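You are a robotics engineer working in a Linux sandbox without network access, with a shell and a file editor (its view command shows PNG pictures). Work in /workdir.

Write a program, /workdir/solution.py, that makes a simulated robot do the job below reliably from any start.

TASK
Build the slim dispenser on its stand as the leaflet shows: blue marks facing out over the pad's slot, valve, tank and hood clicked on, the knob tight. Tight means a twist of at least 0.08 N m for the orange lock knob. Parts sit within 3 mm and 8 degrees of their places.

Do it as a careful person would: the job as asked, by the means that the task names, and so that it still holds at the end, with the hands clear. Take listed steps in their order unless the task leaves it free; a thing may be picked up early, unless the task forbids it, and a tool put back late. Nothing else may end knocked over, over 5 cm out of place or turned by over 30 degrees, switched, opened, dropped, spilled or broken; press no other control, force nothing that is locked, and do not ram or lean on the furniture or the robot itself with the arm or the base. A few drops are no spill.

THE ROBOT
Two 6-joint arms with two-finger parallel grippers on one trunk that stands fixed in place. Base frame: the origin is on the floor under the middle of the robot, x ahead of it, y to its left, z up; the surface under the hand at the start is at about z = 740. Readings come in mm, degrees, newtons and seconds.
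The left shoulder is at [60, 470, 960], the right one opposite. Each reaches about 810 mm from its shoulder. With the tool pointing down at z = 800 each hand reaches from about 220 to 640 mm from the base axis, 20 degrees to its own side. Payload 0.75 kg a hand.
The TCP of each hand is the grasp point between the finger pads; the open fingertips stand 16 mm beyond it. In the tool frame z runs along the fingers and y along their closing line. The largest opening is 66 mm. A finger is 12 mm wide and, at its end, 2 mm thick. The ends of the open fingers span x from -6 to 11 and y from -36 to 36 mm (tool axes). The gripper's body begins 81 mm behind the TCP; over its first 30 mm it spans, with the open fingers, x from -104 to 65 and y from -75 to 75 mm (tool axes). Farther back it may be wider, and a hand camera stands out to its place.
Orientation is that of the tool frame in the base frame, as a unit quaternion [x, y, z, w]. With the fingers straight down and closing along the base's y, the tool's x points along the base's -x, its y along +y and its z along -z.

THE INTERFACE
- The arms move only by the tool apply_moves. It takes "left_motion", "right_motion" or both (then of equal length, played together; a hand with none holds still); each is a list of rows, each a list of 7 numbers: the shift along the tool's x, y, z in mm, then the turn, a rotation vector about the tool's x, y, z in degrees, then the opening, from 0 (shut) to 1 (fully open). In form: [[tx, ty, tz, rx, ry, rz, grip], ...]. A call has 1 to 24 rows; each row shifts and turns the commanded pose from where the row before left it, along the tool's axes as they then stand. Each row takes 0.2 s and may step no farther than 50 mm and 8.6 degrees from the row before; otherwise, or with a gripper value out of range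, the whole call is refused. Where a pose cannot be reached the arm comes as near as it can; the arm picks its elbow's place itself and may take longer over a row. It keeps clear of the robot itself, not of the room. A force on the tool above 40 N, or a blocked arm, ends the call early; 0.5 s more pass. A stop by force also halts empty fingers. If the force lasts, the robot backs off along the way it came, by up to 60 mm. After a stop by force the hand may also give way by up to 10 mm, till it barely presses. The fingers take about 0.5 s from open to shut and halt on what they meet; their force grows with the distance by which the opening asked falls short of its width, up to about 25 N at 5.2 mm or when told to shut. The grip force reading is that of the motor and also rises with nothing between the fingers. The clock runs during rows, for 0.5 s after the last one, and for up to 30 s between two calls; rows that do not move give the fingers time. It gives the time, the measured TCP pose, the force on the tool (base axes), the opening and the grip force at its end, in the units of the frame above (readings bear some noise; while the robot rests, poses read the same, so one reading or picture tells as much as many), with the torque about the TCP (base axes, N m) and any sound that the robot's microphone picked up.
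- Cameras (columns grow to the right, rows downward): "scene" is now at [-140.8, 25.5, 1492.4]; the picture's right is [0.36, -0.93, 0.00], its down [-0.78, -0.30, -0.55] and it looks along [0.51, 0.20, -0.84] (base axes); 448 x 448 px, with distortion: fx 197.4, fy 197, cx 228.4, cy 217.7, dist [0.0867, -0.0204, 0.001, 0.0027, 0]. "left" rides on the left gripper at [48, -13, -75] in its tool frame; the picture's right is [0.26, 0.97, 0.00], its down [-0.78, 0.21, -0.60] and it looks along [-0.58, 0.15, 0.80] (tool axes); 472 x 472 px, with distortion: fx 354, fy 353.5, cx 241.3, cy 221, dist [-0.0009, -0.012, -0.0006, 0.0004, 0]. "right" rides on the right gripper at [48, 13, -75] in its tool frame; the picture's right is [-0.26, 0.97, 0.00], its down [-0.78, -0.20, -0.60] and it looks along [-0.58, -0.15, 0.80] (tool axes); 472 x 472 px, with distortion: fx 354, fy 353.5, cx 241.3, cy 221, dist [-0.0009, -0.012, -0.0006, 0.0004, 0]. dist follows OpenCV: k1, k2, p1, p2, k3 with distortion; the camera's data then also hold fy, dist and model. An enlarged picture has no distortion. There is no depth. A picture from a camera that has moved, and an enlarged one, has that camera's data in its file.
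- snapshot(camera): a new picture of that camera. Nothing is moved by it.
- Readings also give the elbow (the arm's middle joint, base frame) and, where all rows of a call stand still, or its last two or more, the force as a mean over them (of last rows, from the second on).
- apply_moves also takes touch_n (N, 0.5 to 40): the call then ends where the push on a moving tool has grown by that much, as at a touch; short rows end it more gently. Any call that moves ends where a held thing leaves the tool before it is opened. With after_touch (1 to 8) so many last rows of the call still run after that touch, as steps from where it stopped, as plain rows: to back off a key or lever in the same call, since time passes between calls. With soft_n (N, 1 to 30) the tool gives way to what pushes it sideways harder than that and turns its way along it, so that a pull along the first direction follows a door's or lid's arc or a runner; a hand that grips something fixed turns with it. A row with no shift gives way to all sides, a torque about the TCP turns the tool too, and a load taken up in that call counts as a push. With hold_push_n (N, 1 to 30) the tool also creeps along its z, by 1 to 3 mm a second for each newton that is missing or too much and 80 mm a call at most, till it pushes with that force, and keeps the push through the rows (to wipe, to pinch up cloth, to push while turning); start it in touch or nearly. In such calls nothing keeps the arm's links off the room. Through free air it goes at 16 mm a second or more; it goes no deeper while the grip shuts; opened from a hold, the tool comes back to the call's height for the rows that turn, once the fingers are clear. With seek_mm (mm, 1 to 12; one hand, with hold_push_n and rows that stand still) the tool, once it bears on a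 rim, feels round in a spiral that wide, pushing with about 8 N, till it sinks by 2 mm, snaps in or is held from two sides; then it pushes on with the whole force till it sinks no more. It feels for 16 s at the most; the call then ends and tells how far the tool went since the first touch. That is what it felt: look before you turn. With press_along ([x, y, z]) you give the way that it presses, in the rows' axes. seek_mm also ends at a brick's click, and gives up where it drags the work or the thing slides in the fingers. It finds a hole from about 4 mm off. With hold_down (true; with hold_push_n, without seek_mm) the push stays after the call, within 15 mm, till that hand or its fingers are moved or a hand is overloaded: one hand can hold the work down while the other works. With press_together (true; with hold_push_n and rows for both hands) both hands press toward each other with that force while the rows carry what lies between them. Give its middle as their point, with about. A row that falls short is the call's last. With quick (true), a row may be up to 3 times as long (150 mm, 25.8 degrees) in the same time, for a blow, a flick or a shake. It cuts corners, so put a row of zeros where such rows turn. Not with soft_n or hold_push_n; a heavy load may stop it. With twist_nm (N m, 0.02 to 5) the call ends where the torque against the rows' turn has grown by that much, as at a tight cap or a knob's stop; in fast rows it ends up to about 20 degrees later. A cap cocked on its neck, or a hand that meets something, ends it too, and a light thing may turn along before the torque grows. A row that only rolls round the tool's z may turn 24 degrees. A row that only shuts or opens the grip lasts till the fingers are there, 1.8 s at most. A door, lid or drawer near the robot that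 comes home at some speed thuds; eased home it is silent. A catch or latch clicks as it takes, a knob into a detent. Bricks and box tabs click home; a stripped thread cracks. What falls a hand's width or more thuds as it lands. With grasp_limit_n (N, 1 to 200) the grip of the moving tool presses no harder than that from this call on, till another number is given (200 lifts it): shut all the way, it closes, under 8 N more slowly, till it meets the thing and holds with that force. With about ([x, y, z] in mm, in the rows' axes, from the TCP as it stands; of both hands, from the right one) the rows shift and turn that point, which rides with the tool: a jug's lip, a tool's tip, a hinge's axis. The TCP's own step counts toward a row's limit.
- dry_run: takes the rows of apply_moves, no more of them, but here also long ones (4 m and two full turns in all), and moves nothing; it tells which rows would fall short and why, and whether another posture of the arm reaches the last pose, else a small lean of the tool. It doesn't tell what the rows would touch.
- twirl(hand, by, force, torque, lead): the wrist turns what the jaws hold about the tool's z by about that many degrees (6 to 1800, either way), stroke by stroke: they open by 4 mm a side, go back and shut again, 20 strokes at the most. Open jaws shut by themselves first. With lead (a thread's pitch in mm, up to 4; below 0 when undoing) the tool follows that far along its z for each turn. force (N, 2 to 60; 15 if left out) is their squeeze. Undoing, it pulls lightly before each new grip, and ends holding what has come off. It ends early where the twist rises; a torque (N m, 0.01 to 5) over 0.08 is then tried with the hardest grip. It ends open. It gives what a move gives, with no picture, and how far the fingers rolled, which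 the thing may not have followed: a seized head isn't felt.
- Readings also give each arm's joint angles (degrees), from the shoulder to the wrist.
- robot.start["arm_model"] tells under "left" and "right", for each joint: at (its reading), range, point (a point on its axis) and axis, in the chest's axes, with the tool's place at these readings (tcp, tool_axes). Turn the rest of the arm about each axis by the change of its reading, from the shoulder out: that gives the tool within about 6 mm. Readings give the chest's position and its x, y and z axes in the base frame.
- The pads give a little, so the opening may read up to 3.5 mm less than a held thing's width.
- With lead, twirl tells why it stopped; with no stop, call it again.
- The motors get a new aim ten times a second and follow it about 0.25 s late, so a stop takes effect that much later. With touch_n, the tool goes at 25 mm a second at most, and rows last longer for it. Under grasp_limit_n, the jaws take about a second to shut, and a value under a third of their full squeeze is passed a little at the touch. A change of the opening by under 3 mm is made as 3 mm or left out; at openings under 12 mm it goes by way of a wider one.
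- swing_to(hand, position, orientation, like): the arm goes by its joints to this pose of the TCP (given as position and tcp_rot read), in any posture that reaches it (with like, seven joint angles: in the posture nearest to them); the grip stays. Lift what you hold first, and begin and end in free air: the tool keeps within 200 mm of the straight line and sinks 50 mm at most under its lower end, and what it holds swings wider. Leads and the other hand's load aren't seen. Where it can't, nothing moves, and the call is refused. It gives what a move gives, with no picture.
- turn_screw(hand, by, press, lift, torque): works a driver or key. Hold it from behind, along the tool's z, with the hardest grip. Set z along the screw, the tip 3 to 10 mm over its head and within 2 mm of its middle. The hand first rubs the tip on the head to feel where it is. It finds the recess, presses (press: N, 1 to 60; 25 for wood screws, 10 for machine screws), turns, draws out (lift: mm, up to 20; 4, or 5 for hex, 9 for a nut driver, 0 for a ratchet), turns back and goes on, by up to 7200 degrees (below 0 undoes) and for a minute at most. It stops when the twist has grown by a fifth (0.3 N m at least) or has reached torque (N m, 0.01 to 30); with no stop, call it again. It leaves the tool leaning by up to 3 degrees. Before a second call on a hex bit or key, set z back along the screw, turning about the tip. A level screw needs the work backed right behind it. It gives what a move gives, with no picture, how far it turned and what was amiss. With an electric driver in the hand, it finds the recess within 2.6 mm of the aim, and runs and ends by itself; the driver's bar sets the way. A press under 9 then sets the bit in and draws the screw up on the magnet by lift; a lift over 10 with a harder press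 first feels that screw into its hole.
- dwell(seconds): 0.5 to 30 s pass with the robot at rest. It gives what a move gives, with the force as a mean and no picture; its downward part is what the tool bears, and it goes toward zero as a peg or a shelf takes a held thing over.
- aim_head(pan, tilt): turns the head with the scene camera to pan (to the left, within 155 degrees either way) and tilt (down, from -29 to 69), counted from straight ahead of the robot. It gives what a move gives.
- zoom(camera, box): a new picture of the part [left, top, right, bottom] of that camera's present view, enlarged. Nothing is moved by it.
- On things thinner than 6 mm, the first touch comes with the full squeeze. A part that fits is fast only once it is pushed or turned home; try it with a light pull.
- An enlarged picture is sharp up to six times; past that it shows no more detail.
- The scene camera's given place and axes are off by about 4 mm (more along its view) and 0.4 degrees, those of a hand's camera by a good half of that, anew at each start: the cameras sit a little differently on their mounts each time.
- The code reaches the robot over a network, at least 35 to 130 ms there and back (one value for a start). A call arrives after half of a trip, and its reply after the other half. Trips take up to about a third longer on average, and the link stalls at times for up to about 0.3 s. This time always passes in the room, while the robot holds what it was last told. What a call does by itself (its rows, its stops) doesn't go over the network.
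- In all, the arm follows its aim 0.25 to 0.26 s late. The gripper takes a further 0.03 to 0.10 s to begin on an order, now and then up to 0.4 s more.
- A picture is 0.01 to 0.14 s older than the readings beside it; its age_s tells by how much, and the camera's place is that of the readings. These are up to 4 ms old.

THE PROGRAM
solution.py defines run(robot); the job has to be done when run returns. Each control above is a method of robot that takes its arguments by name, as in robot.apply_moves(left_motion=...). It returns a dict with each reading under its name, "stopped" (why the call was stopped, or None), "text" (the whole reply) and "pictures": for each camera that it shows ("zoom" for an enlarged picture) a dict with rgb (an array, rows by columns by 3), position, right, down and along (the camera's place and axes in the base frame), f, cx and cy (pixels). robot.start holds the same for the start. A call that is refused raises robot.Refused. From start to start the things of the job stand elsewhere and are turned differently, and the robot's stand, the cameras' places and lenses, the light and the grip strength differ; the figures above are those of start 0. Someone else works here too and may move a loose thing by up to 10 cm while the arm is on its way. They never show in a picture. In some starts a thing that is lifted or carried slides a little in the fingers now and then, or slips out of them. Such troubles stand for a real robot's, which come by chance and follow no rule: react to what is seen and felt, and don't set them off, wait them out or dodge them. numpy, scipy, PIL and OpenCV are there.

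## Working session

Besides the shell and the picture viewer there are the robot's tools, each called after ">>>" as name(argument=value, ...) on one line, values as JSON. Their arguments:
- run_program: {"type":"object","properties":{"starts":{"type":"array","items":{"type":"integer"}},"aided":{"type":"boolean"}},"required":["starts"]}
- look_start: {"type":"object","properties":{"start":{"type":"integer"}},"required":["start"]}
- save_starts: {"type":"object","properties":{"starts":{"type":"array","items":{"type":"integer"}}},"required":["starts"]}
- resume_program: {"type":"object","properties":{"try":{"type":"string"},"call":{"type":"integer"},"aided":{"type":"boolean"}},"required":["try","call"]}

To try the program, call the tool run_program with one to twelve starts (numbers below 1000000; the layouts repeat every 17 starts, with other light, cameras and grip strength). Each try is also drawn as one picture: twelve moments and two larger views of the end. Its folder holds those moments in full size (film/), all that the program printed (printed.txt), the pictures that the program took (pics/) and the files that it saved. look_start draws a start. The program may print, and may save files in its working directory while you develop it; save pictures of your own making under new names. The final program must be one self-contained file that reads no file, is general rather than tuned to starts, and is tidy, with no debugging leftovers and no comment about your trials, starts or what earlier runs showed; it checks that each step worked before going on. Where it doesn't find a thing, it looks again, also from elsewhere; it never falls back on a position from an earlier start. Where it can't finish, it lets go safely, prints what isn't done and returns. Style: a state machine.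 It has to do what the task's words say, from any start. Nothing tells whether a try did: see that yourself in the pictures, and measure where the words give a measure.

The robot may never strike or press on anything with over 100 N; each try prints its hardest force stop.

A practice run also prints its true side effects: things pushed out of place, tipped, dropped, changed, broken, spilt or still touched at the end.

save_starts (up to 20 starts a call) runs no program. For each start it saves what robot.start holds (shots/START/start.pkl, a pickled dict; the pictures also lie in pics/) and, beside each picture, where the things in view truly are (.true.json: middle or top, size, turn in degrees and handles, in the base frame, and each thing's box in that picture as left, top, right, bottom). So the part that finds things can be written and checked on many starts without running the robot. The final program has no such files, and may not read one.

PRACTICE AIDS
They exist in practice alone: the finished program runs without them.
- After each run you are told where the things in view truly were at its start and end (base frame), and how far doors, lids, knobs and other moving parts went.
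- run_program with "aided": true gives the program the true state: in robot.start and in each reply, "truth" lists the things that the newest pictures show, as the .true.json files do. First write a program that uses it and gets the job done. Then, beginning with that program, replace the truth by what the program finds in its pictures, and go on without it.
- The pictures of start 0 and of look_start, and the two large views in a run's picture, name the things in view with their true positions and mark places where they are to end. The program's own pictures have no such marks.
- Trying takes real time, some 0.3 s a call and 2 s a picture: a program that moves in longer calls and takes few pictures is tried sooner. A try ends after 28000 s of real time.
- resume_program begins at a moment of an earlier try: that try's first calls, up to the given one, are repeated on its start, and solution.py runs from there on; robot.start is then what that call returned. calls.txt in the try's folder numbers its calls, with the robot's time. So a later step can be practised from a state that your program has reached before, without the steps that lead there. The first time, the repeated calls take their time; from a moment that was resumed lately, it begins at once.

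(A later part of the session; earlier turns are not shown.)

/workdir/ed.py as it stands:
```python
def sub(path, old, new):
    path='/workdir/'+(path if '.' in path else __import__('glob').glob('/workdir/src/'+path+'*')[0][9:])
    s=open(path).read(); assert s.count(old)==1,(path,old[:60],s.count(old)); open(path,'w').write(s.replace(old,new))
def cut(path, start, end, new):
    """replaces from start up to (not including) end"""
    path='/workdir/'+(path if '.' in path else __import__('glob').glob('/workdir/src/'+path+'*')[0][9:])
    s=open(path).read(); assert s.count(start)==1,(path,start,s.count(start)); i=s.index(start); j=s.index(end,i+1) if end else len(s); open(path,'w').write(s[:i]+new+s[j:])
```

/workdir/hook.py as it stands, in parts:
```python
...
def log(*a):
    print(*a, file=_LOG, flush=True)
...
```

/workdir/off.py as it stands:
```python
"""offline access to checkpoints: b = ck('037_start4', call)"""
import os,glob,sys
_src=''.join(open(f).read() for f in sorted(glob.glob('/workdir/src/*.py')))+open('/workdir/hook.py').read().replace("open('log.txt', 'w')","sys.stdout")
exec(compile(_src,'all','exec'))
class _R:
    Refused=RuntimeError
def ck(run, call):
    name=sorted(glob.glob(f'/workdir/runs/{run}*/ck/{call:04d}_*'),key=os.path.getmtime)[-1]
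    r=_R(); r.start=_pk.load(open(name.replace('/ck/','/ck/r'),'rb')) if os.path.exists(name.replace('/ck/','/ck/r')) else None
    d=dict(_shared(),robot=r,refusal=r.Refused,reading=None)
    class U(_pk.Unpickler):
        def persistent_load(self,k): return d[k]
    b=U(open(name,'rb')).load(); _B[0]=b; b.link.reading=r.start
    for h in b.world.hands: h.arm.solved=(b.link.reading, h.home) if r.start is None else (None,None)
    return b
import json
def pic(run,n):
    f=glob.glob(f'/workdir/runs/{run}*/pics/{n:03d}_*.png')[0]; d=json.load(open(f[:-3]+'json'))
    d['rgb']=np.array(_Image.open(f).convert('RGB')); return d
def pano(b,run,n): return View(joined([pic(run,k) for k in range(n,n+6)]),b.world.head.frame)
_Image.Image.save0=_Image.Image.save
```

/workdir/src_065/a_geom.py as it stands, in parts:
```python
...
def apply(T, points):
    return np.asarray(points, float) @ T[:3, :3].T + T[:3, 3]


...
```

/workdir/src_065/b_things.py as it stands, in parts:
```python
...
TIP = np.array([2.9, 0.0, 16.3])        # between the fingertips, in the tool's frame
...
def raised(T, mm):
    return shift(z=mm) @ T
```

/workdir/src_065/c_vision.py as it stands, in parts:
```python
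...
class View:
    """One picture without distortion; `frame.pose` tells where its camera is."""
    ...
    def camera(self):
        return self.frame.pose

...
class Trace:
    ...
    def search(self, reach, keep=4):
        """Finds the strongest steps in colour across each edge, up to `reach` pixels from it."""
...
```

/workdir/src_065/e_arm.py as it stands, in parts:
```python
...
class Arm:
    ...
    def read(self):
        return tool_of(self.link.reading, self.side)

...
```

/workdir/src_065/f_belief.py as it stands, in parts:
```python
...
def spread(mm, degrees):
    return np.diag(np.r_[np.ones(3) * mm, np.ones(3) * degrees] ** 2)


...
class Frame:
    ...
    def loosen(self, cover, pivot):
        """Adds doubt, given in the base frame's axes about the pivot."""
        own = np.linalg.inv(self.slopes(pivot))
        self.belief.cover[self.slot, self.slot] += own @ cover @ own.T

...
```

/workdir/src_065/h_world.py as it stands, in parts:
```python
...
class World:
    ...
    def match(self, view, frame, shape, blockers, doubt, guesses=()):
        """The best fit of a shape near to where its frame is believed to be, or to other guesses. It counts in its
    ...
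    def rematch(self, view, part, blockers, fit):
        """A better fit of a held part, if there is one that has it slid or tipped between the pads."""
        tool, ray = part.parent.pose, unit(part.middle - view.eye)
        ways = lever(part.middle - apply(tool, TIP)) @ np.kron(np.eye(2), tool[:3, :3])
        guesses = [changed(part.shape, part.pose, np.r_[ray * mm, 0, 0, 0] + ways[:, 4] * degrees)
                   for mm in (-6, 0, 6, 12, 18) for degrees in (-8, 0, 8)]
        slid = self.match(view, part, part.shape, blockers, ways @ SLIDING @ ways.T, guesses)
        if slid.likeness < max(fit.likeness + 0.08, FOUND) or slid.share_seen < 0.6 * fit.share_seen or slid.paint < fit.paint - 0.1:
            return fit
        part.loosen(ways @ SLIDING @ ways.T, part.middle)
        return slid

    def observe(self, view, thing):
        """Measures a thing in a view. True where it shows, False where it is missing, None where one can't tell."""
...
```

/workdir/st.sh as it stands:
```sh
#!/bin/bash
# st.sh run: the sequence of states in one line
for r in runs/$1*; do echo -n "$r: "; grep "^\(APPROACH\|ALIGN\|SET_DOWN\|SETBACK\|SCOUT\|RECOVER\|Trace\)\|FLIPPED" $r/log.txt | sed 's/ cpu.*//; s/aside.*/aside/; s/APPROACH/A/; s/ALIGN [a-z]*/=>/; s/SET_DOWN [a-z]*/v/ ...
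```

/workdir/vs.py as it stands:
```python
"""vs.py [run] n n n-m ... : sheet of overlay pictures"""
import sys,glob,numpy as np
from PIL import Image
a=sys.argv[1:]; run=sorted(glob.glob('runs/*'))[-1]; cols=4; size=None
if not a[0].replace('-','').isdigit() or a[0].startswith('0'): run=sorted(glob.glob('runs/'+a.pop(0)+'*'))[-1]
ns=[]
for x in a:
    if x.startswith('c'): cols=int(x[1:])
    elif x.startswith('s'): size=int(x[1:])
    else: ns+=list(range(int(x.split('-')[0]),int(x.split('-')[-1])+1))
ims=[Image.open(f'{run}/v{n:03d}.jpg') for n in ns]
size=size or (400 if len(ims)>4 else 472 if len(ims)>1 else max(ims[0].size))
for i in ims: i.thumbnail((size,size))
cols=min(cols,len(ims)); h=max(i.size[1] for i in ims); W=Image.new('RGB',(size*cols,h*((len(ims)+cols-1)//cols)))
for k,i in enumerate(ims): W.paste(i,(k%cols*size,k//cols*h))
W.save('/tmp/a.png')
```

View /tmp/a.png

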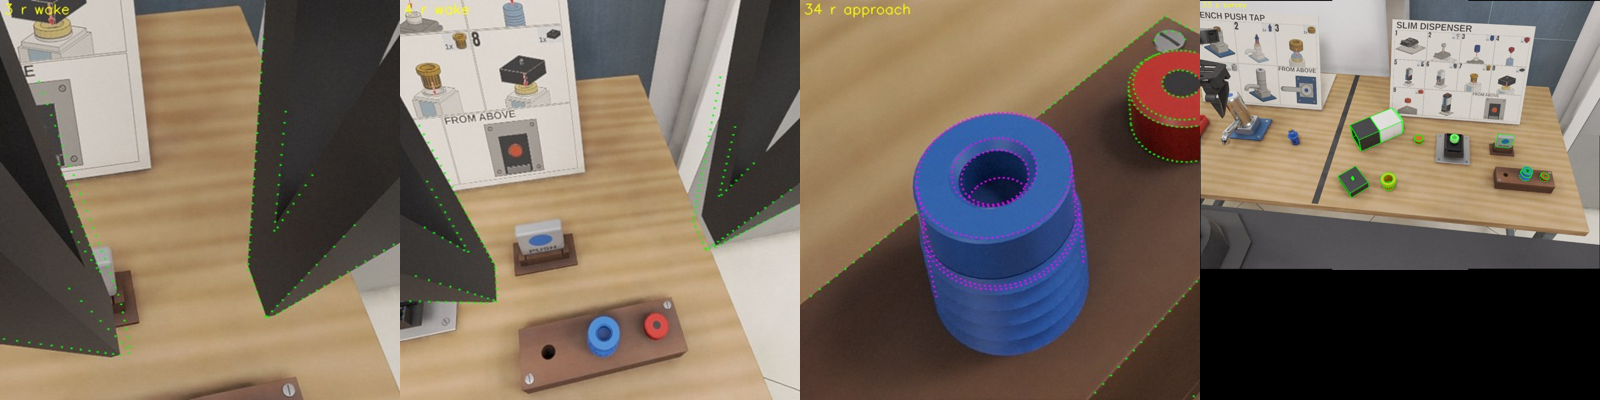

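```bash
cd /workdir; cat src/c_vision.py
```

```text
# --------------------------------------------------------------------------- pictures

PAINTS = dict(                          # ranges of hue, saturation and value
    blue=((203, 236), (0.36, 2), (0.15, 2)), brown=((10, 29), (0.3, 0.72), (0.05, 0.52)),
    dark=((-99, 999), (-1, 0.48), (-1, 0.5)), grey=((-99, 999), (-1, 0.24), (0.26, 0.82)),
    sheen=((-99, 999), (-1, 0.2), (-1, 0.66)), steel=((-99, 999), (-1, 0.23), (0.2, 2)), white=((-99, 999), (-1, 0.25), (0.45, 2)),
    orange=((10, 31), (0.64, 2), (0.33, 2)), peach=((8, 28), (0.3, 2), (0.76, 2)),
    red=((-12, 10), (0.55, 2), (0.15, 2)),
    yellow=((32, 60), (0.65, 2), (0.15, 2)), wood=((28, 47), (0.22, 0.66), (0.3, 2)))
GLARED = dict(dark='sheen', orange='peach')             # what flat tops turn into under a lamp
CLEAR = 0.7                             # a fit of this merit ends a search
SHRINK = 3                              # coarse searches run on a picture this many times smaller


def agreement(hsv, paint, slack=0.0):
    """How well colours agree with a paint, from 0 to 1. Slack allows for deep shade, coloured light and glare."""
    low, high = np.array(PAINTS[paint], np.float32).T
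    inside = np.minimum(hsv - low + np.float32([8, 0.15, 0.3]) * slack, high - hsv + np.float32([8, 0.15, 0]) * slack)
    glare = agreement(hsv, GLARED[paint]) if paint in GLARED else 0
    if paint == 'dark' and slack:
        glare = np.maximum(glare, 0.6 * agreement(hsv, 'steel'))
    return np.maximum(np.clip(inside / np.float32([4, 0.08, 0.08]) + 0.5, 0, 1).min(-1), glare)


class Fixed:
    def __init__(self, T):
        self.pose = T


class View:
    """One picture without distortion; `frame.pose` tells where its camera is."""

    def __init__(self, picture, frame=None):
        self.rgb = np.ascontiguousarray(picture['rgb'])
        self.f, self.centre = float(picture['f']), np.array([picture['cx'], picture['cy']], float)
        self.size = np.array(self.rgb.shape[1::-1])
        self.frame = frame or Fixed(camera_of(picture))
        self.soft = cv2.GaussianBlur(self.rgb.astype(np.float32), (0, 0), 0.8)
        self.hsv = cv2.cvtColor(self.soft / 255, cv2.COLOR_RGB2HSV)
        self.hsv[..., 0] = wrap(self.hsv[..., 0] - 120) + 120
        self.maps = {}

    @property
    def camera(self):
        return self.frame.pose

    @property
    def eye(self):
        return self.camera[:3, 3]

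    def project(self, points):
        local = apply(inv(self.camera), points)
        depth = np.maximum(local[..., 2], 1.0)
        return self.centre + self.f * local[..., :2] / depth[..., None], depth

    def ray(self, uv):
        aside = (np.asarray(uv) - self.centre) / self.f
        ray = aside @ self.camera[:3, :2].T + self.camera[:3, 2]
        return ray / np.linalg.norm(ray, axis=-1, keepdims=True)

    def at_height(self, uv, z):
        ray = self.ray(uv)
        return self.eye + ray * (z - self.eye[2]) / np.minimum(ray[..., 2:], -0.01)

    def within(self, uv, margin=3):
        return ((uv > margin) & (uv < self.size - 1 - margin)).all(-1)

    def paint(self, name):
        if name not in self.maps:
            self.maps[name] = agreement(self.hsv, name)
        return self.maps[name]

    def colours(self, uv):
        u, v = uv.round().astype(int).T
        return self.hsv[v, u]

    def coarse(self, name):
        """A shrunken map with a blank border, of a paint or of the edges across one of eight directions."""
        if ('coarse', name) not in self.maps:
            found = self.edge_maps() if name not in PAINTS else {name: shrunk(self.paint(name))}
            self.maps.update({('coarse', key): np.pad(m, 200) for key, m in found.items()})
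        return self.maps['coarse', name]

    def edge_maps(self):
        small = shrunk(np.sqrt(self.soft + 4) * 16)
        gx, gy = cv2.Sobel(small, cv2.CV_32F, 1, 0) / 8, cv2.Sobel(small, cv2.CV_32F, 0, 1) / 8
        best = (gx ** 2 + gy ** 2).argmax(2)[..., None]
        gx, gy = np.take_along_axis(gx, best, 2)[..., 0], np.take_along_axis(gy, best, 2)[..., 0]
        power, way = gx ** 2 + gy ** 2, np.arctan2(gy, gx)
        power = power / (power + 4.0 ** 2)
        return {k: cv2.GaussianBlur(power * (np.cos(way - k * np.pi / 8) ** 6 - 0.22), (0, 0), 0.8) for k in range(8)}


def blocked(eye, points, blockers):
    """Which points lie behind any of the blockers, given as pairs of shape and pose."""
    hidden = np.zeros(len(points), bool)
    for shape, T in blockers:
        source, local = apply(inv(T), eye), apply(inv(T), points)
        rays = local - source
        share = np.clip(rays @ (shape.middle - source) / (rays ** 2).sum(1), 0, 1)
        near = ~hidden & (np.linalg.norm(source + share[:, None] * rays - shape.middle, axis=1) < shape.radius)
        if near.any():
            hidden[near] = shape.hides(source, local[near])
    return hidden


def shrunk(image):
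    rows, columns = np.array(image.shape[:2]) // SHRINK
    return cv2.resize(image[:rows * SHRINK, :columns * SHRINK], (columns, rows), interpolation=cv2.INTER_AREA)


def camera_of(picture):
    u, _, vt = np.linalg.svd(np.c_[picture['right'], picture['down'], picture['along']])
    return pose(picture['position'], u @ vt)


def joined(tiles):
    """One picture out of several enlarged parts of the same view."""
    f = np.mean([t['f'] for t in tiles])
    corners = np.array([[(0 - t['cx'], 0 - t['cy']), np.array(t['rgb'].shape[1::-1]) - (t['cx'], t['cy'])] for t in tiles])
    corners = corners * f / np.array([t['f'] for t in tiles])[:, None, None]
    low, high = corners[:, 0].min(0), corners[:, 1].max(0)
    rgb = np.zeros((*(high - low).astype(int)[::-1], 3), np.uint8)
    for tile, corner in zip(tiles, corners[:, 0]):
        cv2.warpAffine(tile['rgb'], np.c_[np.eye(2) * f / tile['f'], corner - low], rgb.shape[1::-1], rgb,
                       cv2.INTER_LINEAR, cv2.BORDER_TRANSPARENT)
    return dict(tiles[0], rgb=rgb, f=f, cx=-low[0], cy=-low[1])


# --------------------------------------------------------------------------- fitting shapes to pictures

class Trace:
    """The visible edges of a shape in one view, with the picture's edges found near them."""

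    def __init__(self, view, shape, T, blockers=(), spacing=5.0, margin=3):
        eye = apply(inv(T), view.eye)
        depth = np.linalg.norm(eye - shape.middle)
        self.edges, self.shares = shape.edge_samples(eye, max(spacing * depth / view.f, shape.radius / 45))
        points, ways = shape.on_edges(self.edges, self.shares)
        own = ~shape.hides(eye, points)
        keep = own & view.within(view.project(apply(T, points))[0], margin)
        keep[keep] = ~blocked(view.eye, apply(T, points[keep]), blockers)
        self.share_seen = keep.sum() / max(own.sum(), 1)
        self.view, self.points, self.ways = view, points[keep], ways[keep]
        self.edges, self.shares = self.edges[keep], self.shares[keep]
        self.place(T)

    def place(self, T):
        self.uv = self.view.project(apply(T, self.points))[0]
        along = self.view.project(apply(T, self.points + 0.1 * self.ways))[0] - self.uv
        self.along = along / np.maximum(np.linalg.norm(along, axis=1), 1e-9)[:, None]
        self.across = self.along[:, ::-1] * (1, -1)

    def search(self, reach, keep=4):
        """Finds the strongest steps in colour across each edge, up to `reach` pixels from it."""
        steps = np.arange(-reach - 2, reach + 3, dtype=float)
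        grid = self.uv[:, None] + steps[None, :, None] * self.across[:, None]
        profile = sum(cv2.remap(self.view.soft, (grid + t * self.along[:, None]).astype(np.float32), None,
                                cv2.INTER_LINEAR, borderMode=cv2.BORDER_REPLICATE) for t in (-3, -1.5, 0, 1.5, 3)) / 5
        slope = np.linalg.norm(profile[:, 2:] - profile[:, :-2], axis=2) / 2
        left, mid, right = slope[:, :-2], slope[:, 1:-1], slope[:, 2:]
        peaks = np.where((mid >= left) & (mid > right), mid, 0) * 8 / np.sqrt(profile[:, 2:-2].mean(2) + 4)
        best = np.argsort(-peaks, axis=1)[:, :keep]
        fine = (left - right) / np.minimum(2 * (left - 2 * mid + right), -1e-6)
        self.offsets = steps[2:-2][best] + np.clip(np.take_along_axis(fine, best, 1), -0.5, 0.5)
        height = np.take_along_axis(peaks, best, 1)
        self.strength = height ** 2 / (height ** 2 + 3.0 ** 2) * np.sqrt(height / np.maximum(height[:, :1], 1e-6))

    def errors(self, points, scale):
        """Signed distances in pixels from the projected points to the likeliest found edges, and their weights."""
        moved_by = np.einsum('ij,ij->i', self.view.project(points)[0] - self.uv, self.across)
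        errors = self.offsets - moved_by[:, None]
        weights = self.strength / (1 + (errors / scale) ** 2) ** 2
        best = weights.argmax(1)[:, None]
        return np.take_along_axis(errors, best, 1)[:, 0], np.take_along_axis(weights, best, 1)[:, 0]

    def slopes(self, points, pivot):
        """Change of those distances per mm of shift and per degree of turn about the pivot."""
        camera = self.view.camera
        local = apply(inv(camera), points)
        g = np.c_[self.across, -np.einsum('ij,ij->i', self.across, local[:, :2]) / local[:, 2]]
        g = (g * self.view.f / local[:, 2:]) @ camera[:3, :3].T
        return np.c_[g, np.radians(np.cross(points - pivot, g))]


def painted(view, shape, T, blockers, count=80):
    """Pixels that should show the shape's faces, with their paints."""
    points, paints = shape.face_samples(apply(inv(T), view.eye), count)
    points = apply(T, points)
    keep = ~blocked(view.eye, points, blockers)
    return view.project(points[keep])[0], paints[keep]


def change(shape, A, B):
    """Shift of the shape's middle and turn about it, from pose A to pose B."""
    return np.r_[apply(B, shape.middle) - apply(A, shape.middle), turn_of(B @ inv(A))]


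def changed(shape, T, step):
    return pose(step[:3]) @ turned_about(T, apply(T, shape.middle), turn(step[3:]))


class Fit:
    """A shape's pose fitted to the edges in a view, starting at T. `cover` is the covariance of its change from
    the prior pose. `weight` and `pull` hold what the picture alone says, as a quadratic about the result."""

    def __init__(self, view, shape, T, cover, prior=None, blockers=(), reaches=(10, 6, 4, 2)):
        prior = T if prior is None else prior
        stiffness = np.linalg.inv(cover + np.eye(6) * 1e-6)
        self.pose, self.score, self.likeness, self.share_seen = T, 0.0, 0.0, 0.0
        self.edges = self.paint = 0.0
        per_mm = view.f / view.project(apply(T, shape.middle))[1]
        for i, reach in enumerate(reaches):
            if i % 2 == 0:
                trace = Trace(view, shape, T, blockers)
            if len(trace.points) < 12:
                return
            trace.place(T)
            trace.search(reach)
            for scale in (0.8, 0.6, 0.4, 0.4):
                points = apply(T, trace.points)
                errors, weights = trace.errors(points, max(reach * scale, 0.25 * per_mm, 1.0))
                J = trace.slopes(points, apply(T, shape.middle))
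                weights = weights / ((0.6 * reach) ** 2 + (0.3 * per_mm) ** 2)
                self.weight, pull = J.T @ (J * weights[:, None]), J.T @ (errors * weights)
                step = np.linalg.solve(stiffness + self.weight, pull - stiffness @ change(shape, prior, T))
                T, self.pull = changed(shape, T, step), pull - self.weight @ step
        self.pose, self.share_seen = T, trace.share_seen
        self.edges = float(trace.errors(apply(T, trace.points), max(2.0, 0.45 * per_mm))[1].mean())
        spots, paints = painted(view, shape, T, blockers)
        inside = view.within(spots, 0)
        colours, paints = view.colours(spots[inside]), paints[inside]
        strict, self.paint = (sum(agreement(colours[paints == paint], paint, slack).sum() for paint in set(paints))
                              / max(len(paints), 1) for slack in (0.0, 1.0))
        self.score = self.edges * min(1.0, strict + 0.2)
        self.likeness = self.edges * min(1.0, self.paint + 0.4)


def slide(view, shape, T, reach_mm, blockers=(), count=3):
    """Slides the shape's edges and paints over the picture. Returns the best scores, each with the ray on which
    the shape's middle then lies."""
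    uv, depth = view.project(apply(T, shape.middle))
    reach = int(min(reach_mm * view.f / depth / SHRINK, 60)) + 1
    trace = Trace(view, shape, T, blockers, 6.0, -reach * SHRINK // 2)
    spots, paints = painted(view, shape, T, blockers, 50)
    if len(trace.points) < 10 or not len(spots):
        return []
    ways = np.round(np.arctan2(trace.across[:, 1], trace.across[:, 0]) / np.pi * 8).astype(int) % 8
    score = np.zeros((2 * reach + 1,) * 2, np.float32)
    for places, names, weight in ((trace.uv, ways, 1.0), (spots, paints, 0.5)):
        corners = np.round(np.clip(places + 0.5, -300, view.size + 300) / SHRINK - 0.5).astype(int) + 200 - reach
        for (u, v), name in zip(corners, names):
            score += view.coarse(name)[v:v + 2 * reach + 1, u:u + 2 * reach + 1] * (weight / len(names))
    found = []
    for _ in range(count):
        v, u = np.unravel_index(score.argmax(), score.shape)
        found.append((float(score[v, u]) * trace.share_seen ** 0.3, view.ray(uv + (np.array([u, v]) - reach) * SHRINK)))
        score[max(v - 3, 0):v + 4, max(u - 3, 0):u + 4] = -1
    return found


def blobs(view, paint, size, height, allowed, blockers, count):
    """Places at that height where a patch of the paint, about that many mm across, stands out."""
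    depth = np.linalg.norm(view.at_height(view.size / 2, height) - view.eye)
    sigma = 0.3 * size * view.f / depth / SHRINK
    small = shrunk(view.paint(paint))

    def beneath(where, z=height):
        return view.at_height((np.argwhere(where)[:, ::-1] + 0.5) * SHRINK, z)

    small[small > 0] *= allowed(beneath(small > 0))
    small[small > 0] *= ~blocked(view.eye, beneath(small > 0, TABLE - 3), blockers)
    strength = cv2.GaussianBlur(small, (0, 0), sigma) - 0.6 * cv2.GaussianBlur(small, (0, 0), 2.5 * sigma)
    peaks = (strength > 0.06) & (strength == cv2.dilate(strength, np.ones((2 * int(sigma) + 3,) * 2)))
    return beneath(peaks)[np.argsort(-strength[peaks])[:count]]


def table_outline(view):
    """The outline of the bench's top in the base frame's x and y."""
    wood = cv2.morphologyEx(shrunk(agreement(view.hsv, 'wood', 0.4)), cv2.MORPH_OPEN, np.ones((5, 5))) > 0.7
    _, labels, sizes, _ = cv2.connectedComponentsWithStats(wood.astype(np.uint8))
    large = 1 + np.nonzero(sizes[1:, cv2.CC_STAT_AREA] > 0.03 * wood.sum())[0]
    corners = cv2.convexHull(np.argwhere(np.isin(labels, large))[:, ::-1].astype(np.int32))[:, 0]
    return view.at_height((corners + 0.5) * SHRINK, TABLE)[:, :2]


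def lying_cover(mm=15.0, degrees=8.0):
    return np.diag([mm, mm, 0.3, 0.1, 0.1, degrees]) ** 2


def best_placed(view, shape, starts, reach_mm, blockers, reaches=(7, 5, 3, 2)):
    """The best fit of a shape that keeps its height and tilt, out of several rough poses."""
    trials = []
    for T in starts:
        middle = apply(T, shape.middle)
        trials += [(score, pose(view.eye + ray * (middle[2] - view.eye[2]) / ray[2] - middle) @ T)
                   for score, ray in slide(view, shape, T, reach_mm, blockers, 2)]
    trials.sort(key=lambda trial: -trial[0])
    fits = [Fit(view, shape, T, lying_cover(), blockers=blockers, reaches=reaches) for _, T in trials[:6]]
    return max(fits, key=merit, default=None)


def merit(fit):
    return fit.score * min(1.0, 0.4 + fit.share_seen)


def propped(view, shape, T, blockers):
    """The best fit near a level pose, for a thing that lies with one end on something else."""
    def grounded(T):
        sight = apply(T, shape.middle) - view.eye
        return pose(sight * (TABLE - apply(T, shape.points)[:, 2].min()) / sight[2]) @ T

    def refit(T, cover):
        return Fit(view, shape, grounded(T), cover, blockers=blockers, reaches=(12, 9, 6, 4, 2, 2))

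    starts = [changed(shape, T, np.array([0, 0, 0, x, y, z])) for x, y, z in product((-7, 7), (-7, 7), (-10, 0, 10))]
    return refit(max((refit(start, spread(12.0, 8.0)) for start in starts), key=merit).pose, np.diag([2, 2, 0.5, 3, 3, 3]) ** 2)


def hunt(view, kind, rests, allowed, blockers):
    """Fits for a thing that lies somewhere on the table in one of the given ways, the best first."""
    shape, fits = kind.shape, []
    main = shape.paints == kind.main
    heart = np.average(shape.middles[main], axis=0, weights=shape.areas[main])
    size = np.median(np.ptp(shape.quads[main].reshape(-1, 3), axis=0))
    for rest in rests:
        span = 360 if abs(rest[2, 2]) < 0.99 else 360 // len(kind.turns) if kind.turns else 1
        turned = [spin(z=yaw) @ rest for yaw in range(0, span, 12)]
        for place in blobs(view, kind.main, size, TABLE + apply(rest, heart)[2], allowed, blockers, 14):
            fit = best_placed(view, shape, [pose(place - apply(T, heart)) @ T for T in turned], 10 + size / 2, blockers)
            if fit and allowed(apply(fit.pose, shape.middle)):
                fits.append(fit)
                if merit(fit) > CLEAR:
                    break
    return sorted(fits, key=merit, reverse=True)
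```

```bash
cd /workdir; cat > t54.py <<'E'
import glob,re,collections,numpy as np
F=[];S=collections.defaultdict(list)
for r in sorted(glob.glob('runs/0[4-6]*_start*')):
    try: L=open(r+'/log.txt').read().split('\n')
    except: continue
    if L and L[0].startswith('RESUMED'): continue
    f=[float(re.search(r's=([\d.]+)',l).group(1)) for l in L if 'fingers s=' in l]
    if f and min(f)<0.8: print(r[5:],f)
    F+=f; st=None
    if r[5:8]<'058': continue
    for l in L:
        if re.match('[A-Z_]+ ',l) and not l.startswith('SETBACK'): st=l.split()[0]
        if l.startswith(('APPROACH','ALIGN')): part=l.split()[1]
        m=re.match(r'\s+\d+ (True|False) (\w+) s=([\d.]+)',l)
        if m and st in('APPROACH','GRASP','LIFT','CARRY') and m.group(2)==part: S[part,st].append(float(m.group(3)))
print(len(F),np.percentile(F,[5,25,50]))
for k,v in sorted(S.items()): print(k,len(v),np.round(np.sort(v)[:5],2),np.percentile(v,[10,50]).round(2))
E
python t54.py
```

```text
040_start1 [0.87, 0.78, 0.92, 0.9]
065_start81 [0.89, 0.88, 0.57, 0.53]
065_start83 [0.92, 0.86, 0.59, 0.85]
065_start84 [0.87, 0.78, 0.91, 0.85]
248 [0.83 0.87 0.9 ]
('hood', 'APPROACH') 41 [0.69 0.7  0.72 0.73 0.73] [0.73 0.81]
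('hood', 'CARRY') 86 [0.63 0.63 0.63 0.63 0.63] [0.64 0.73]
('hood', 'GRASP') 164 [0.57 0.58 0.58 0.59 0.6 ] [0.66 0.76]
('hood', 'LIFT') 44 [0.55 0.6  0.6  0.6  0.62] [0.62 0.72]
('knob', 'APPROACH') 30 [0.65 0.75 0.77 0.79 0.79] [0.79 0.86]
('knob', 'CARRY') 73 [0.59 0.61 0.62 0.62 0.62] [0.63 0.82]
('knob', 'GRASP') 120 [0.63 0.64 0.64 0.66 0.77] [0.82 0.86]
('knob', 'LIFT') 38 [0.6  0.61 0.62 0.63 0.64] [0.64 0.84]
('nozzle', 'APPROACH') 43 [0.13 0.2  0.51 0.53 0.67] [0.67 0.75]
('nozzle', 'CARRY') 77 [0.55 0.59 0.59 0.6  0.61] [0.62 0.67]
('nozzle', 'GRASP') 158 [0.12 0.13 0.51 0.53 0.53] [0.64 0.71]
('nozzle', 'LIFT') 39 [0.56 0.57 0.59 0.6  0.61] [0.61 0.67]
('pad', 'APPROACH') 39 [0.72 0.77 0.79 0.8  0.82] [0.82 0.87]
('pad', 'CARRY') 75 [0.6  0.68 0.69 0.69 0.69] [0.7  0.73]
('pad', 'GRASP') 156 [0.68 0.68 0.69 0.72 0.73] [0.8  0.87]
('pad', 'LIFT') 39 [0.64 0.65 0.68 0.69 0.69] [0.69 0.73]
('pump', 'APPROACH') 38 [0.41 0.64 0.64 0.64 0.67] [0.66 0.72]
('pump', 'CARRY') 71 [0.67 0.68 0.68 0.69 0.69] [0.69 0.72]
('pump', 'GRASP') 148 [0.65 0.67 0.69 0.69 0.69] [0.71 0.75]
('pump', 'LIFT') 37 [0.69 0.7  0.7  0.7  0.71] [0.71 0.73]
('strainer', 'APPROACH') 39 [0.5  0.52 0.61 0.63 0.68] [0.67 0.7 ]
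('strainer', 'CARRY') 63 [0.54 0.58 0.6  0.62 0.62] [0.63 0.7 ]
('strainer', 'GRASP') 153 [0.02 0.48 0.49 0.5  0.51] [0.62 0.7 ]
('strainer', 'LIFT') 49 [0.51 0.51 0.51 0.51 0.52] [0.52 0.69]
('tank', 'APPROACH') 77 [0.02 0.33 0.51 0.52 0.56] [0.62 0.74]
('tank', 'CARRY') 310 [0.44 0.45 0.51 0.53 0.53] [0.64 0.72]
('tank', 'GRASP') 278 [0.49 0.52 0.54 0.54 0.55] [0.64 0.76]
('tank', 'LIFT') 74 [0.21 0.23 0.29 0.3  0.34] [0.39 0.73]
('valve', 'APPROACH') 35 [0.88 0.88 0.88 0.9  0.9 ] [0.9  0.92]
('valve', 'CARRY') 70 [0.66 0.66 0.66 0.68 0.7 ] [0.71 0.77]
('valve', 'GRASP') 140 [0.86 0.87 0.88 0.88 0.88] [0.9  0.92]
('valve', 'LIFT') 35 [0.74 0.77 0.77 0.78 0.78] [0.78 0.8 ]
```

```bash
cd /workdir; ls runs/065_start81/pics | head -12; ls runs/065_start81/ck | head -3; cat > t55.py <<'E'
from off import *
import sys
for run in sys.argv[1:]:
    b=ck(run,8); w=b.world
    files=sorted(glob.glob(f'runs/{run}/pics/*zoom*.png'))[:4]
    for i,f in enumerate(files):
        n=int(f.split('/')[-1][:3]); hand=w.hands[i//2]; d=pic(run,n)
        print(i, hand.side, d['position'], hand.camera.local[:3,3])
E
python t55.py 065_start81; grep "^  t" runs/065_start81/log.txt | head -4 | cut -c1-120; cat runs/065_start81/calls.txt | head -12;  grep -n "def finger_shape" -A22 src/*.py
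```

```text
000_left.json
000_left.png
000_right.json
000_right.png
000_scene.json
000_scene.png
002_zoom.json
002_zoom.png
004_zoom.json
004_zoom.png
006_zoom.json
006_zoom.png
0008_survey_nozzle.pkl
0018_approach_nozzle.pkl
0018_plan_nozzle.pkl
0 left [236.4, 44.7, 1129.4] [ 47.4 -13.2 -74.6]
1 left [236.7, 44.2, 1128.8] [ 47.4 -13.2 -74.6]
2 right [300.7, -217.9, 1117.9] [ 44.2  10.1 -75.1]
3 right [300.6, -218.0, 1117.6] [ 44.2  10.1 -75.1]
  t1 l1 at[ 282.7   58.7 1053.6] lag[ 0.5 -0.1  0.  -0.  -0.1 -0. ] F[ 0.5 -0.4 -0.2] w24.0    
  t2 l1 at[ 283.3   58.3 1053.3] lag[-0.1  0.3  0.3  0.   0.   0. ] F[-0.4  1.3 -0.3] w59.9    
  t4 r1 at[ 348.  -231.7 1042.6] lag[-0.2 -0.1  0.  -0.   0.1 -0. ] F[-0.5  1.1 -0.3] w24.3    
  t5 r1 at[ 348.2 -232.  1042.6] lag[-0.4  0.2  0.   0.1  0.2 -0. ] F[ 0.7 -0.6 -0.9] w60.2    
1 1.0 s apply_moves
2 1.1 s zoom
3 2.2 s apply_moves
4 2.4 s zoom
5 3.5 s apply_moves
6 3.6 s zoom
7 4.8 s apply_moves
8 4.9 s zoom
9 8.9 s apply_moves
10 11.5 s apply_moves
11 12.8 s aim_head
12 12.9 s snapshot
src/b_things.py:143:def finger_shape(width):
src/b_things.py-144-    """Both fingers with their cut-outs; only the edges near the tips are fit for measuring."""
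src/b_things.py-145-    rings = np.array([finger_ring(width, back) for back in (90, 64, 55, 42, 0, 0)])
src/b_things.py-146-    rings[-1] += 0.999 * (rings[-1].mean(0) - rings[-1])
src/b_things.py-147-    notch = np.array([(x, width / 2 - 0.13 + 0.102 * back, TIP[2] - back) for x, back in ((5.6, 37.7), (1.75, 17.7), (-5.4, 37.7))])
src/b_things.py-148-    notch = np.array([notch, notch + 0.999 * (notch.mean(0) - notch)])
src/b_things.py-149-    shape = Shape([(skin, 'dark') for one in (rings, notch) for skin in (one, (one * (1, -1, 1))[:, ::-1])])
src/b_things.py-150-    shape.usable &= shape.ends[:, :, 2].max(1) > -10
src/b_things.py-151-    return shape
src/b_things.py-152-
src/b_things.py-153-
src/b_things.py-154-@lru_cache(16)
src/b_things.py-155-def gripper_points(width):
src/b_things.py-156-    """Points all over the gripper, with the room that each of them needs."""
src/b_things.py-157-    rings = np.array([finger_ring(width, back) for back in (0, 4, 9, 15, 22, 30, 38, 46, 55, 64, 76)])
src/b_things.py-158-    finger = np.r_[rings, (rings + np.roll(rings, 1, axis=1)) / 2].reshape(-1, 3)
src/b_things.py-159-    points = np.concatenate([finger, finger * (1, -1, 1)] + [solid.surface(18.0) for solid in BODY])
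src/b_things.py-160-    return points, np.minimum(0.5 + 0.1 * (TIP[2] - points[:, 2]), 9.0)
src/b_things.py-161-
src/b_things.py-162-
src/b_things.py-163-def leaning(tip, azimuth, lean):
src/b_things.py-164-    """Tool pose with the fingertips at a point; it leans from straight down toward the azimuth, camera underneath."""
src/b_things.py-165-    return pose(tip, turn([0, 0, azimuth]) @ turn([0, -lean, 0]) @ np.diag([-1.0, 1.0, -1.0])) @ pose(-TIP)
```

```bash
cd /workdir; grep -B12 -A3 "SETBACK the tank does not show" runs/065_start87/log.txt | sed 's/lag\[[^]]*\]//' | cut -c1-170 | head -50; grep -B6 "SETBACK the tank does not show" runs/065_start91/log.txt | sed 's/lag\[[^]]*\]//' | cut -c1-170 | head -20; ./st.sh 065_start87;  ./st.sh 065_start91
```

```text
      86 True tank s=0.61 p=0.67 v=0.68 d=[-0.2 -0.6  0.3 -0.   0.  -0.1]  at[513.1 189.6 815.2]
  t271 l3 at[499.8 198.1 869.6]  F[-3.   2.6  1.1] w66.1    
      87 True tank s=0.61 p=0.75 v=0.67 d=[-0.1  0.3  0.2  0.1 -0.  -0. ]  at[513.1 189.5 815.2]
  t272 l1 at[500.  195.9 867.8]  F[-2.8  1.   0.3] w66.1    
  t273 l1 at[500.8 194.6 868. ]  F[-1.7  0.6  1.7] w55.5  {'grasp_limit_n': 200}  
   TRUE  body(505, 193, 816, 0)
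      88 True tank s=0.62 p=0.80 v=0.66 d=[ 1.5 -0.7  0.4 -0.1 -0.2 -0. ]  at[514.6 188.9 815.6] inhand[ 0.9  0.1 -0. ] [ 0.1  0.  -0.2]
LIFT cpu47 #249
  t275 l5 at[500.2 194.9 898.5]  F[ 0.1 -0.1 -2.9] w55.5    
   TRUE  body(503, 194, 831, 0)
      89 False tank s=0.21 p=0.89 v=0.66 d=[-0.3  1.9 -0.3  1.3  0.5 -0.2] (rematched)  at[513.4 188.3 846.6] inhand[ 0.9  0.1 -0. ] [ 0.1  0.  -0.2]
      90 False tank s=0.30 p=0.90 v=0.64 d=[ -2.2  16.4 -12.    1.   -0.3   0.6] (rematched)  at[513.4 188.3 846.6] inhand[ 0.9  0.1 -0. ] [ 0.1  0.  -0.2]
SETBACK the tank does not show in the fingers
RECOVER cpu49 #252
LIFT cpu49 #252
   TRUE  body(503, 194, 832, 0)
      91 False tank s=0.29 p=0.90 v=0.65 d=[ -2.2  16.1 -12.1   1.   -0.2   0.6] (rematched)  at[513.4 188.3 846.6] inhand[ 0.9  0.1 -0. ] [ 0.1  0.  -0.2]
      92 False tank s=0.23 p=0.88 v=0.65 d=[-1.2  2.5 -0.4  1.4  1.2 -0.2] (rematched)  at[513.4 188.3 846.6] inhand[ 0.9  0.1 -0. ] [ 0.1  0.  -0.2]
SETBACK the tank does not show in the fingers
RECOVER cpu51 #254
LIFT cpu51 #254
CARRY cpu51 #254
  t324 r5 at[ 278.6 -473.  1052.8]  F[1.6 0.1 1.7] w34.6    
LIFT cpu54 #278
  t326 l10 at[416.   89.5 990.5]  F[-0.7 -0.3 -2. ] w55.1    
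   TRUE  body(420, 86, 934, 1)
      104 False tank s=0.34 p=0.85 v=0.73 d=[ 0.6  0.2 -0.7 -0.4 -0.7  1. ] (rematched)  seat[-1.1 -4.  81.7] [ 0.4  0.9 -0.3] inhand[0.2 0.1 0.1] [-0.4 -0.6 -0.1]
      105 False tank s=0.35 p=0.91 v=0.72 d=[ 0.7  0.3 -0.8  0.  -0.4 -0. ] (rematched)  seat[-1.1 -4.  81.7] [ 0.4  0.9 -0.3] inhand[0.2 0.1 0.1] [-0.4 -0.6 -0.1]
SETBACK the tank does not show in the fingers
RECOVER cpu57 #281
LIFT cpu57 #281
   TRUE  body(420, 85, 935, 1)
      106 False tank s=0.39 p=0.87 v=0.72 d=[-5.3  0.3 -3.4  1.5  0.7  1.4] (rematched)  seat[-1.1 -4.  81.7] [ 0.4  0.9 -0.3] inhand[0.2 0.1 0.1] [-0.4 -0.6 -0.1]
      107 False tank s=0.34 p=0.86 v=0.73 d=[ 0.9  0.6 -0.8  0.2 -0.6  0.2] (rematched)  seat[-1.1 -4.  81.7] [ 0.4  0.9 -0.3] inhand[0.2 0.1 0.1] [-0.4 -0.6 -0.1]
SETBACK the tank does not show in the fingers
runs/065_start87: A nozzle L 24 25 0.0;=> L 24.3 25 0.0;A pump R 28 35 0.4;=> R 27.7 35 0.3;A valve R 22 35 0.4;=> R 22.0 36 0.3;A tank L 59 35 8.9 aside;v L 59.6 35 6.2 aside;A tank L 56 35 0.5;SETBACK the tank does not show in the fingers;RECOVER;SETBACK the tank does not show in the fingers;RECOVER;v L 57.0 35 5.9 aside;A tank L 56 35 1.1;=> L 56.6 35 0.4;SETBACK the cameras disagree about the tank;RECOVER;=> L 56.6 35 0.2;A pad R 46 45 2.0;=> R 46.3 44 1.9;A strainer R 40.6 45 1.2;=> R 41.0 45 0.5;A hood L 56 45 2.4;=> L 56.2 44 0.3;=> L 56.2 44 0.3;=> L 56.2 44 0.3;A knob L 26.6 35 0.1;=> L 27.3 36 0.1;
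runs/065_start91: A nozzle L 24 25 0.0;=> L 24.1 25 0.0;A pump L 28 25 0.1;=> L 28.0 25 0.0;A valve R 22 35 0.7;=> R 21.8 35 0.7;A tank L 59 20 9.6 aside;v L 60.0 20 7.2 aside;A tank L 56 25 0.0;=> L 56.9 25 0.0;SETBACK the cameras disagree about the tank;RECOVER;SETBACK the tank does not show in the fingers;RECOVER;SETBACK the tank does not show in the fingers;RECOVER;v L 56.9 24 6.1 aside;A tank L 56 15 0.4;=> L 56.9 15 0.1;=> L 56.9 15 0.1;A pad L 46 45 2.9;=> L 46.2 45 1.3;A strainer R 40.6 45 1.3;SETBACK the strainer slipped;RECOVER;A strainer R 40.6 45 2.0;=> R 41.3 44 0.8;A hood L 56 0 1.9;=> L 56.4 0 1.6;A knob L 26.6 15 0.1;SETBACK the knob slipped;RECOVER;A knob L 26.6 35 0.1;=> L 27.5 35 0.1;
```

```bash
cd /workdir; python vs.py 065_start87 88 89 90 91 c4 s400; cp /tmp/a.png /tmp/b.png; python vs.py 065_start91 100-107 c4 s400; awk '/^ALIGN tank/{f=1} f{print} /^SETBACK/&&f{exit}' runs/065_start91/log.txt | sed 's/lag\[[^]]*\]//' | cut -c1-170 | head -30
```

```text
ALIGN tank left 56.9 25 0.0 seat cpu49 #267
   TRUE  body(420, 92, 940, 1)
      97 True tank s=0.70 p=0.75 v=0.72 d=[-0.  0. -0. -0.  0. -0.]  seat[ 0.9  3.7 88.6] [ 0.8 -0.6  0.5] inhand[0.2 0.1 0.1] [-0.4 -0.6 -0.1]
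      97 None stand 
      98 True stand s=0.84 p=1.00 v=0.70 d=[-1.2  0.6 -0.4 -0.3  0.2  0. ] 
      98 True tank s=0.80 p=0.98 v=0.80 d=[ 0.3 -2.8 -0.2  0.2  1.  -0.6]  seat[-0.2  1.7 88.5] [0.9 0.3 0.1] inhand[0.2 0.1 0.1] [-0.4 -0.6 -0.1]
  t308 l2 at[415.7  94.8 988.5]  F[-0.1  0.1 -0.2] w55.4    
   TRUE  body(420, 91, 936, 0)
      99 True tank s=0.72 p=0.75 v=0.72 d=[-0.  0. -0.  0. -0.  0.]  seat[ 0.7  0.5 84.9] [0.7 0.1 0.4] inhand[0.2 0.1 0.1] [-0.4 -0.6 -0.1]
      99 None stand 
   TRUE  body(420, 91, 936, 1)
      100 True stand s=0.84 p=1.00 v=0.67 d=[ 0.6  0.4  0.  -0.1 -0.2 -0. ] 
      100 True tank s=0.81 p=1.00 v=0.81 d=[ 0.3 -0.1 -0.4  0.2  0.1 -0.5]  seat[ 0.7  0.3 84.6] [0.8 0.3 0.1] inhand[0.2 0.1 0.1] [-0.4 -0.6 -0.1]
  t313 l15 at[417.1  92.5 931.9]  F[0.5 0.9 0.1] w55.1    
   TRUE  body(421, 87, 875, 0)
      101 False tank s=0.33 p=0.91 v=0.73 d=[ 0.4  0.1 -0.7 -0.1 -0.3 -0.1] (rematched)  seat[ 1.5 -3.3 27.9] [ 0.8  0.2 -0.3] inhand[0.2 0.1 0.1] [-0.4 -0.6 -0.1]
      101 None stand 
   TRUE  body(421, 87, 874, 0)
      102 False tank s=0.35 p=0.91 v=0.72 d=[ 0.4  0.1 -0.7 -0.1 -0.3 -0.1] (rematched)  seat[ 1.5 -3.3 27.9] [ 0.8  0.2 -0.3] inhand[0.2 0.1 0.1] [-0.4 -0.6 -0.1]
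      102 None stand 
      103 True stand s=0.80 p=1.00 v=0.71 d=[ 0.3  0.   0.2 -0.1 -0.1 -0. ] 
      103 True tank s=0.86 p=1.00 v=0.77 d=[-0.7  0.8 -5.2 -1.  -0.  -0.4]  seat[ 0.8 -3.8 22.7] [-0.1  0.3 -0.6] inhand[0.2 0.1 0.1] [-0.4 -0.6 -0.1]
SETBACK the cameras disagree about the tank
```

View /tmp/b.png

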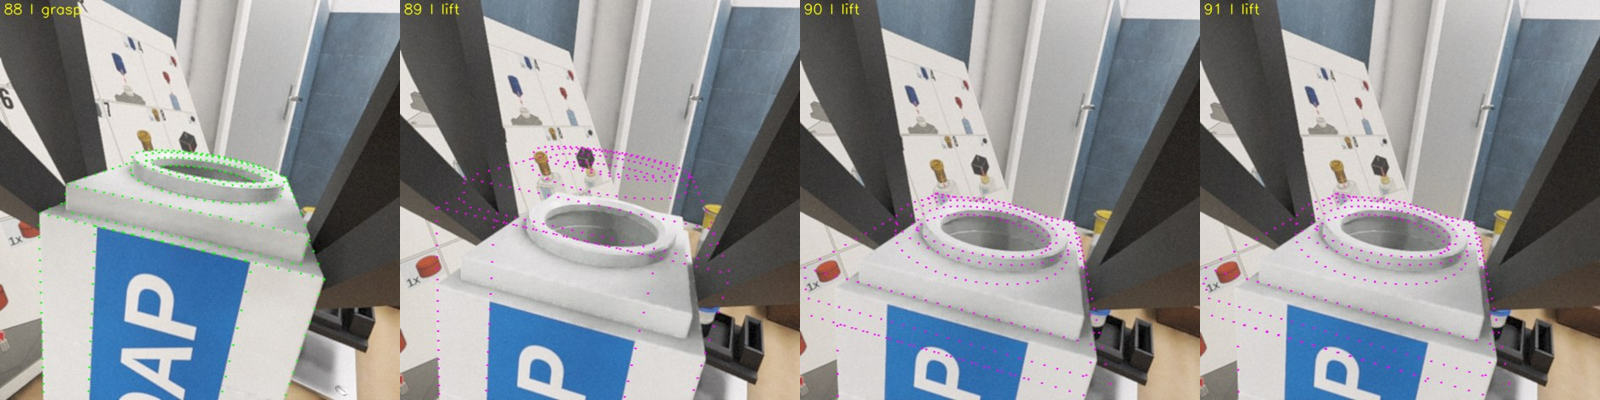

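View /tmp/a.png

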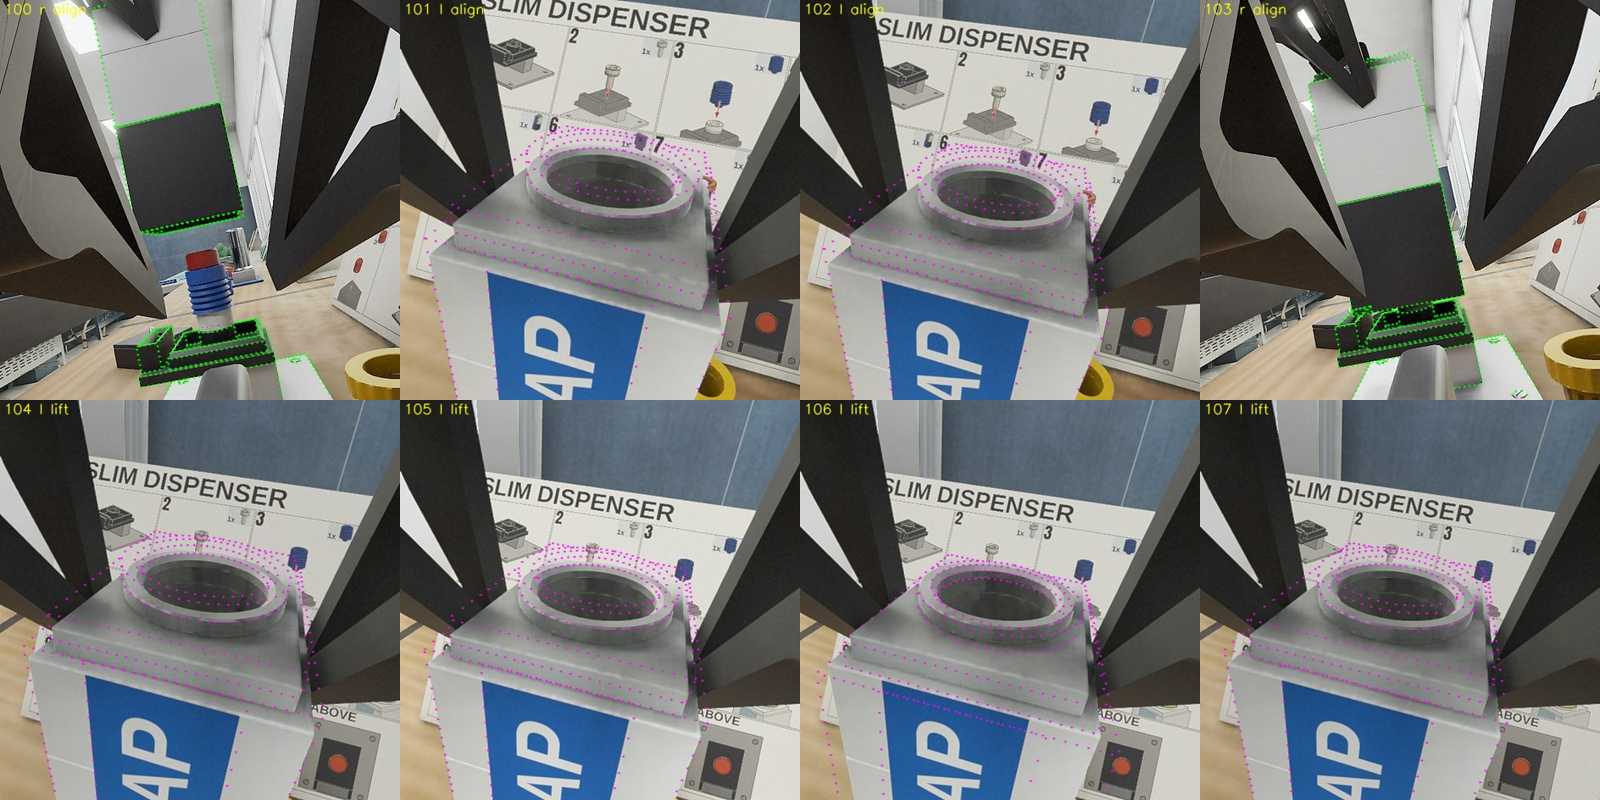

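```bash
cd /workdir; ls runs/065_start87/ck | grep "^025"; sed -n 250,256p runs/065_start87/calls.txt; ls runs/065_start91/ck | grep "^028"; sed -n 279,284p runs/065_start91/calls.txt; ls runs/064_start80/ck | grep "recover_tank"; ls runs/042_start10/ck | grep "recover_tank" | head -5
python - <<'E'
from ed import *
sub('h','''                   for mm in (-6, 0, 6, 12, 18) for degrees in (-8, 0, 8)]
''','''                   for mm in (-6, 0, 6, 12, 18) for degrees in (-8, 0, 8)] + [raised(part.pose, -mm) for mm in range(3, 22, 3)]
''')
E
cat > t56.py <<'E'
from off import *
import sys,time
for run,call in (('065_start87',252),('065_start91',281)):
    b=ck(run,call); w=b.world; h=b.hand; p=b.part
    p.loosen(spread(1,2),apply(h.pose,TIP)); t=time.time()
    print(w.observe(View(pic(run,call+1),h.camera),p), time.time()-t)
E
python t56.py
```

```text
0252_recover_tank.pkl
0254_carry_tank.pkl
0254_recover_tank.pkl
0255_set_down_tank.pkl
250 275.4 s apply_moves
251 275.5 s zoom
252 276.5 s zoom
253 277.6 s zoom
254 278.6 s zoom
255 282.7 s apply_moves
256 283.7 s apply_moves
0281_recover_tank.pkl
0283_carry_tank.pkl
0283_recover_tank.pkl
0284_set_down_tank.pkl
279 326.2 s apply_moves
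280 326.3 s zoom
281 327.8 s zoom
282 329.4 s zoom
283 330.8 s zoom
284 339.4 s apply_moves
0256_recover_tank.pkl
0344_recover_tank.pkl
r0256_recover_tank.pkl
r0344_recover_tank.pkl
0274_recover_tank.pkl
0354_recover_tank.pkl
0358_recover_tank.pkl
0361_recover_tank.pkl
0364_recover_tank.pklTraceback (most recent call last):
  File "/workdir/t56.py", line 6, in <module>
    print(w.observe(View(pic(run,call+1),h.camera),p), time.time()-t)
                         ~~~^^^^^^^^^^^^
  File "/workdir/off.py", line 18, in pic
    f=glob.glob(f'/workdir/runs/{run}*/pics/{n:03d}_*.png')[0]; d=json.load(open(f[:-3]+'json'))
      ~~~~~~~~~~~~~~~~~~~~~~~~~~~~~~~~~~~~~~~~~~~~~~~~~~~~~^^^
IndexError: list index out of range
```

```bash
cd /workdir; ls runs/065_start87/pics | grep png | sed -n '1,12p;100,110p' | tr '\n' ' '; grep -c zoom runs/065_start87/calls.txt; ls runs/065_start87/pics | grep -c png; head -c 600 runs/065_start87/pics/004_zoom.json
```

```text
000_left.png 000_right.png 000_scene.png 002_zoom.png 004_zoom.png 006_zoom.png 009_zoom.png 014_scene.png 015_zoom.png 016_zoom.png 017_zoom.png 018_zoom.png 237_zoom.png 240_zoom.png 242_zoom.png 244_zoom.png 246_zoom.png 249_zoom.png 251_zoom.png 263_zoom.png 264_zoom.png 265_zoom.png 266_zoom.png 336
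340
{"position": [216.8, 106.7, 1152.7], "right": [-0.2516, 0.9675, 0.0241], "down": [0.7833, 0.1889, 0.5922], "along": [0.5685, 0.1678, -0.8054], "f": 381.2, "cx": 240.8, "cy": 240.0, "age_s": 0.028}
```

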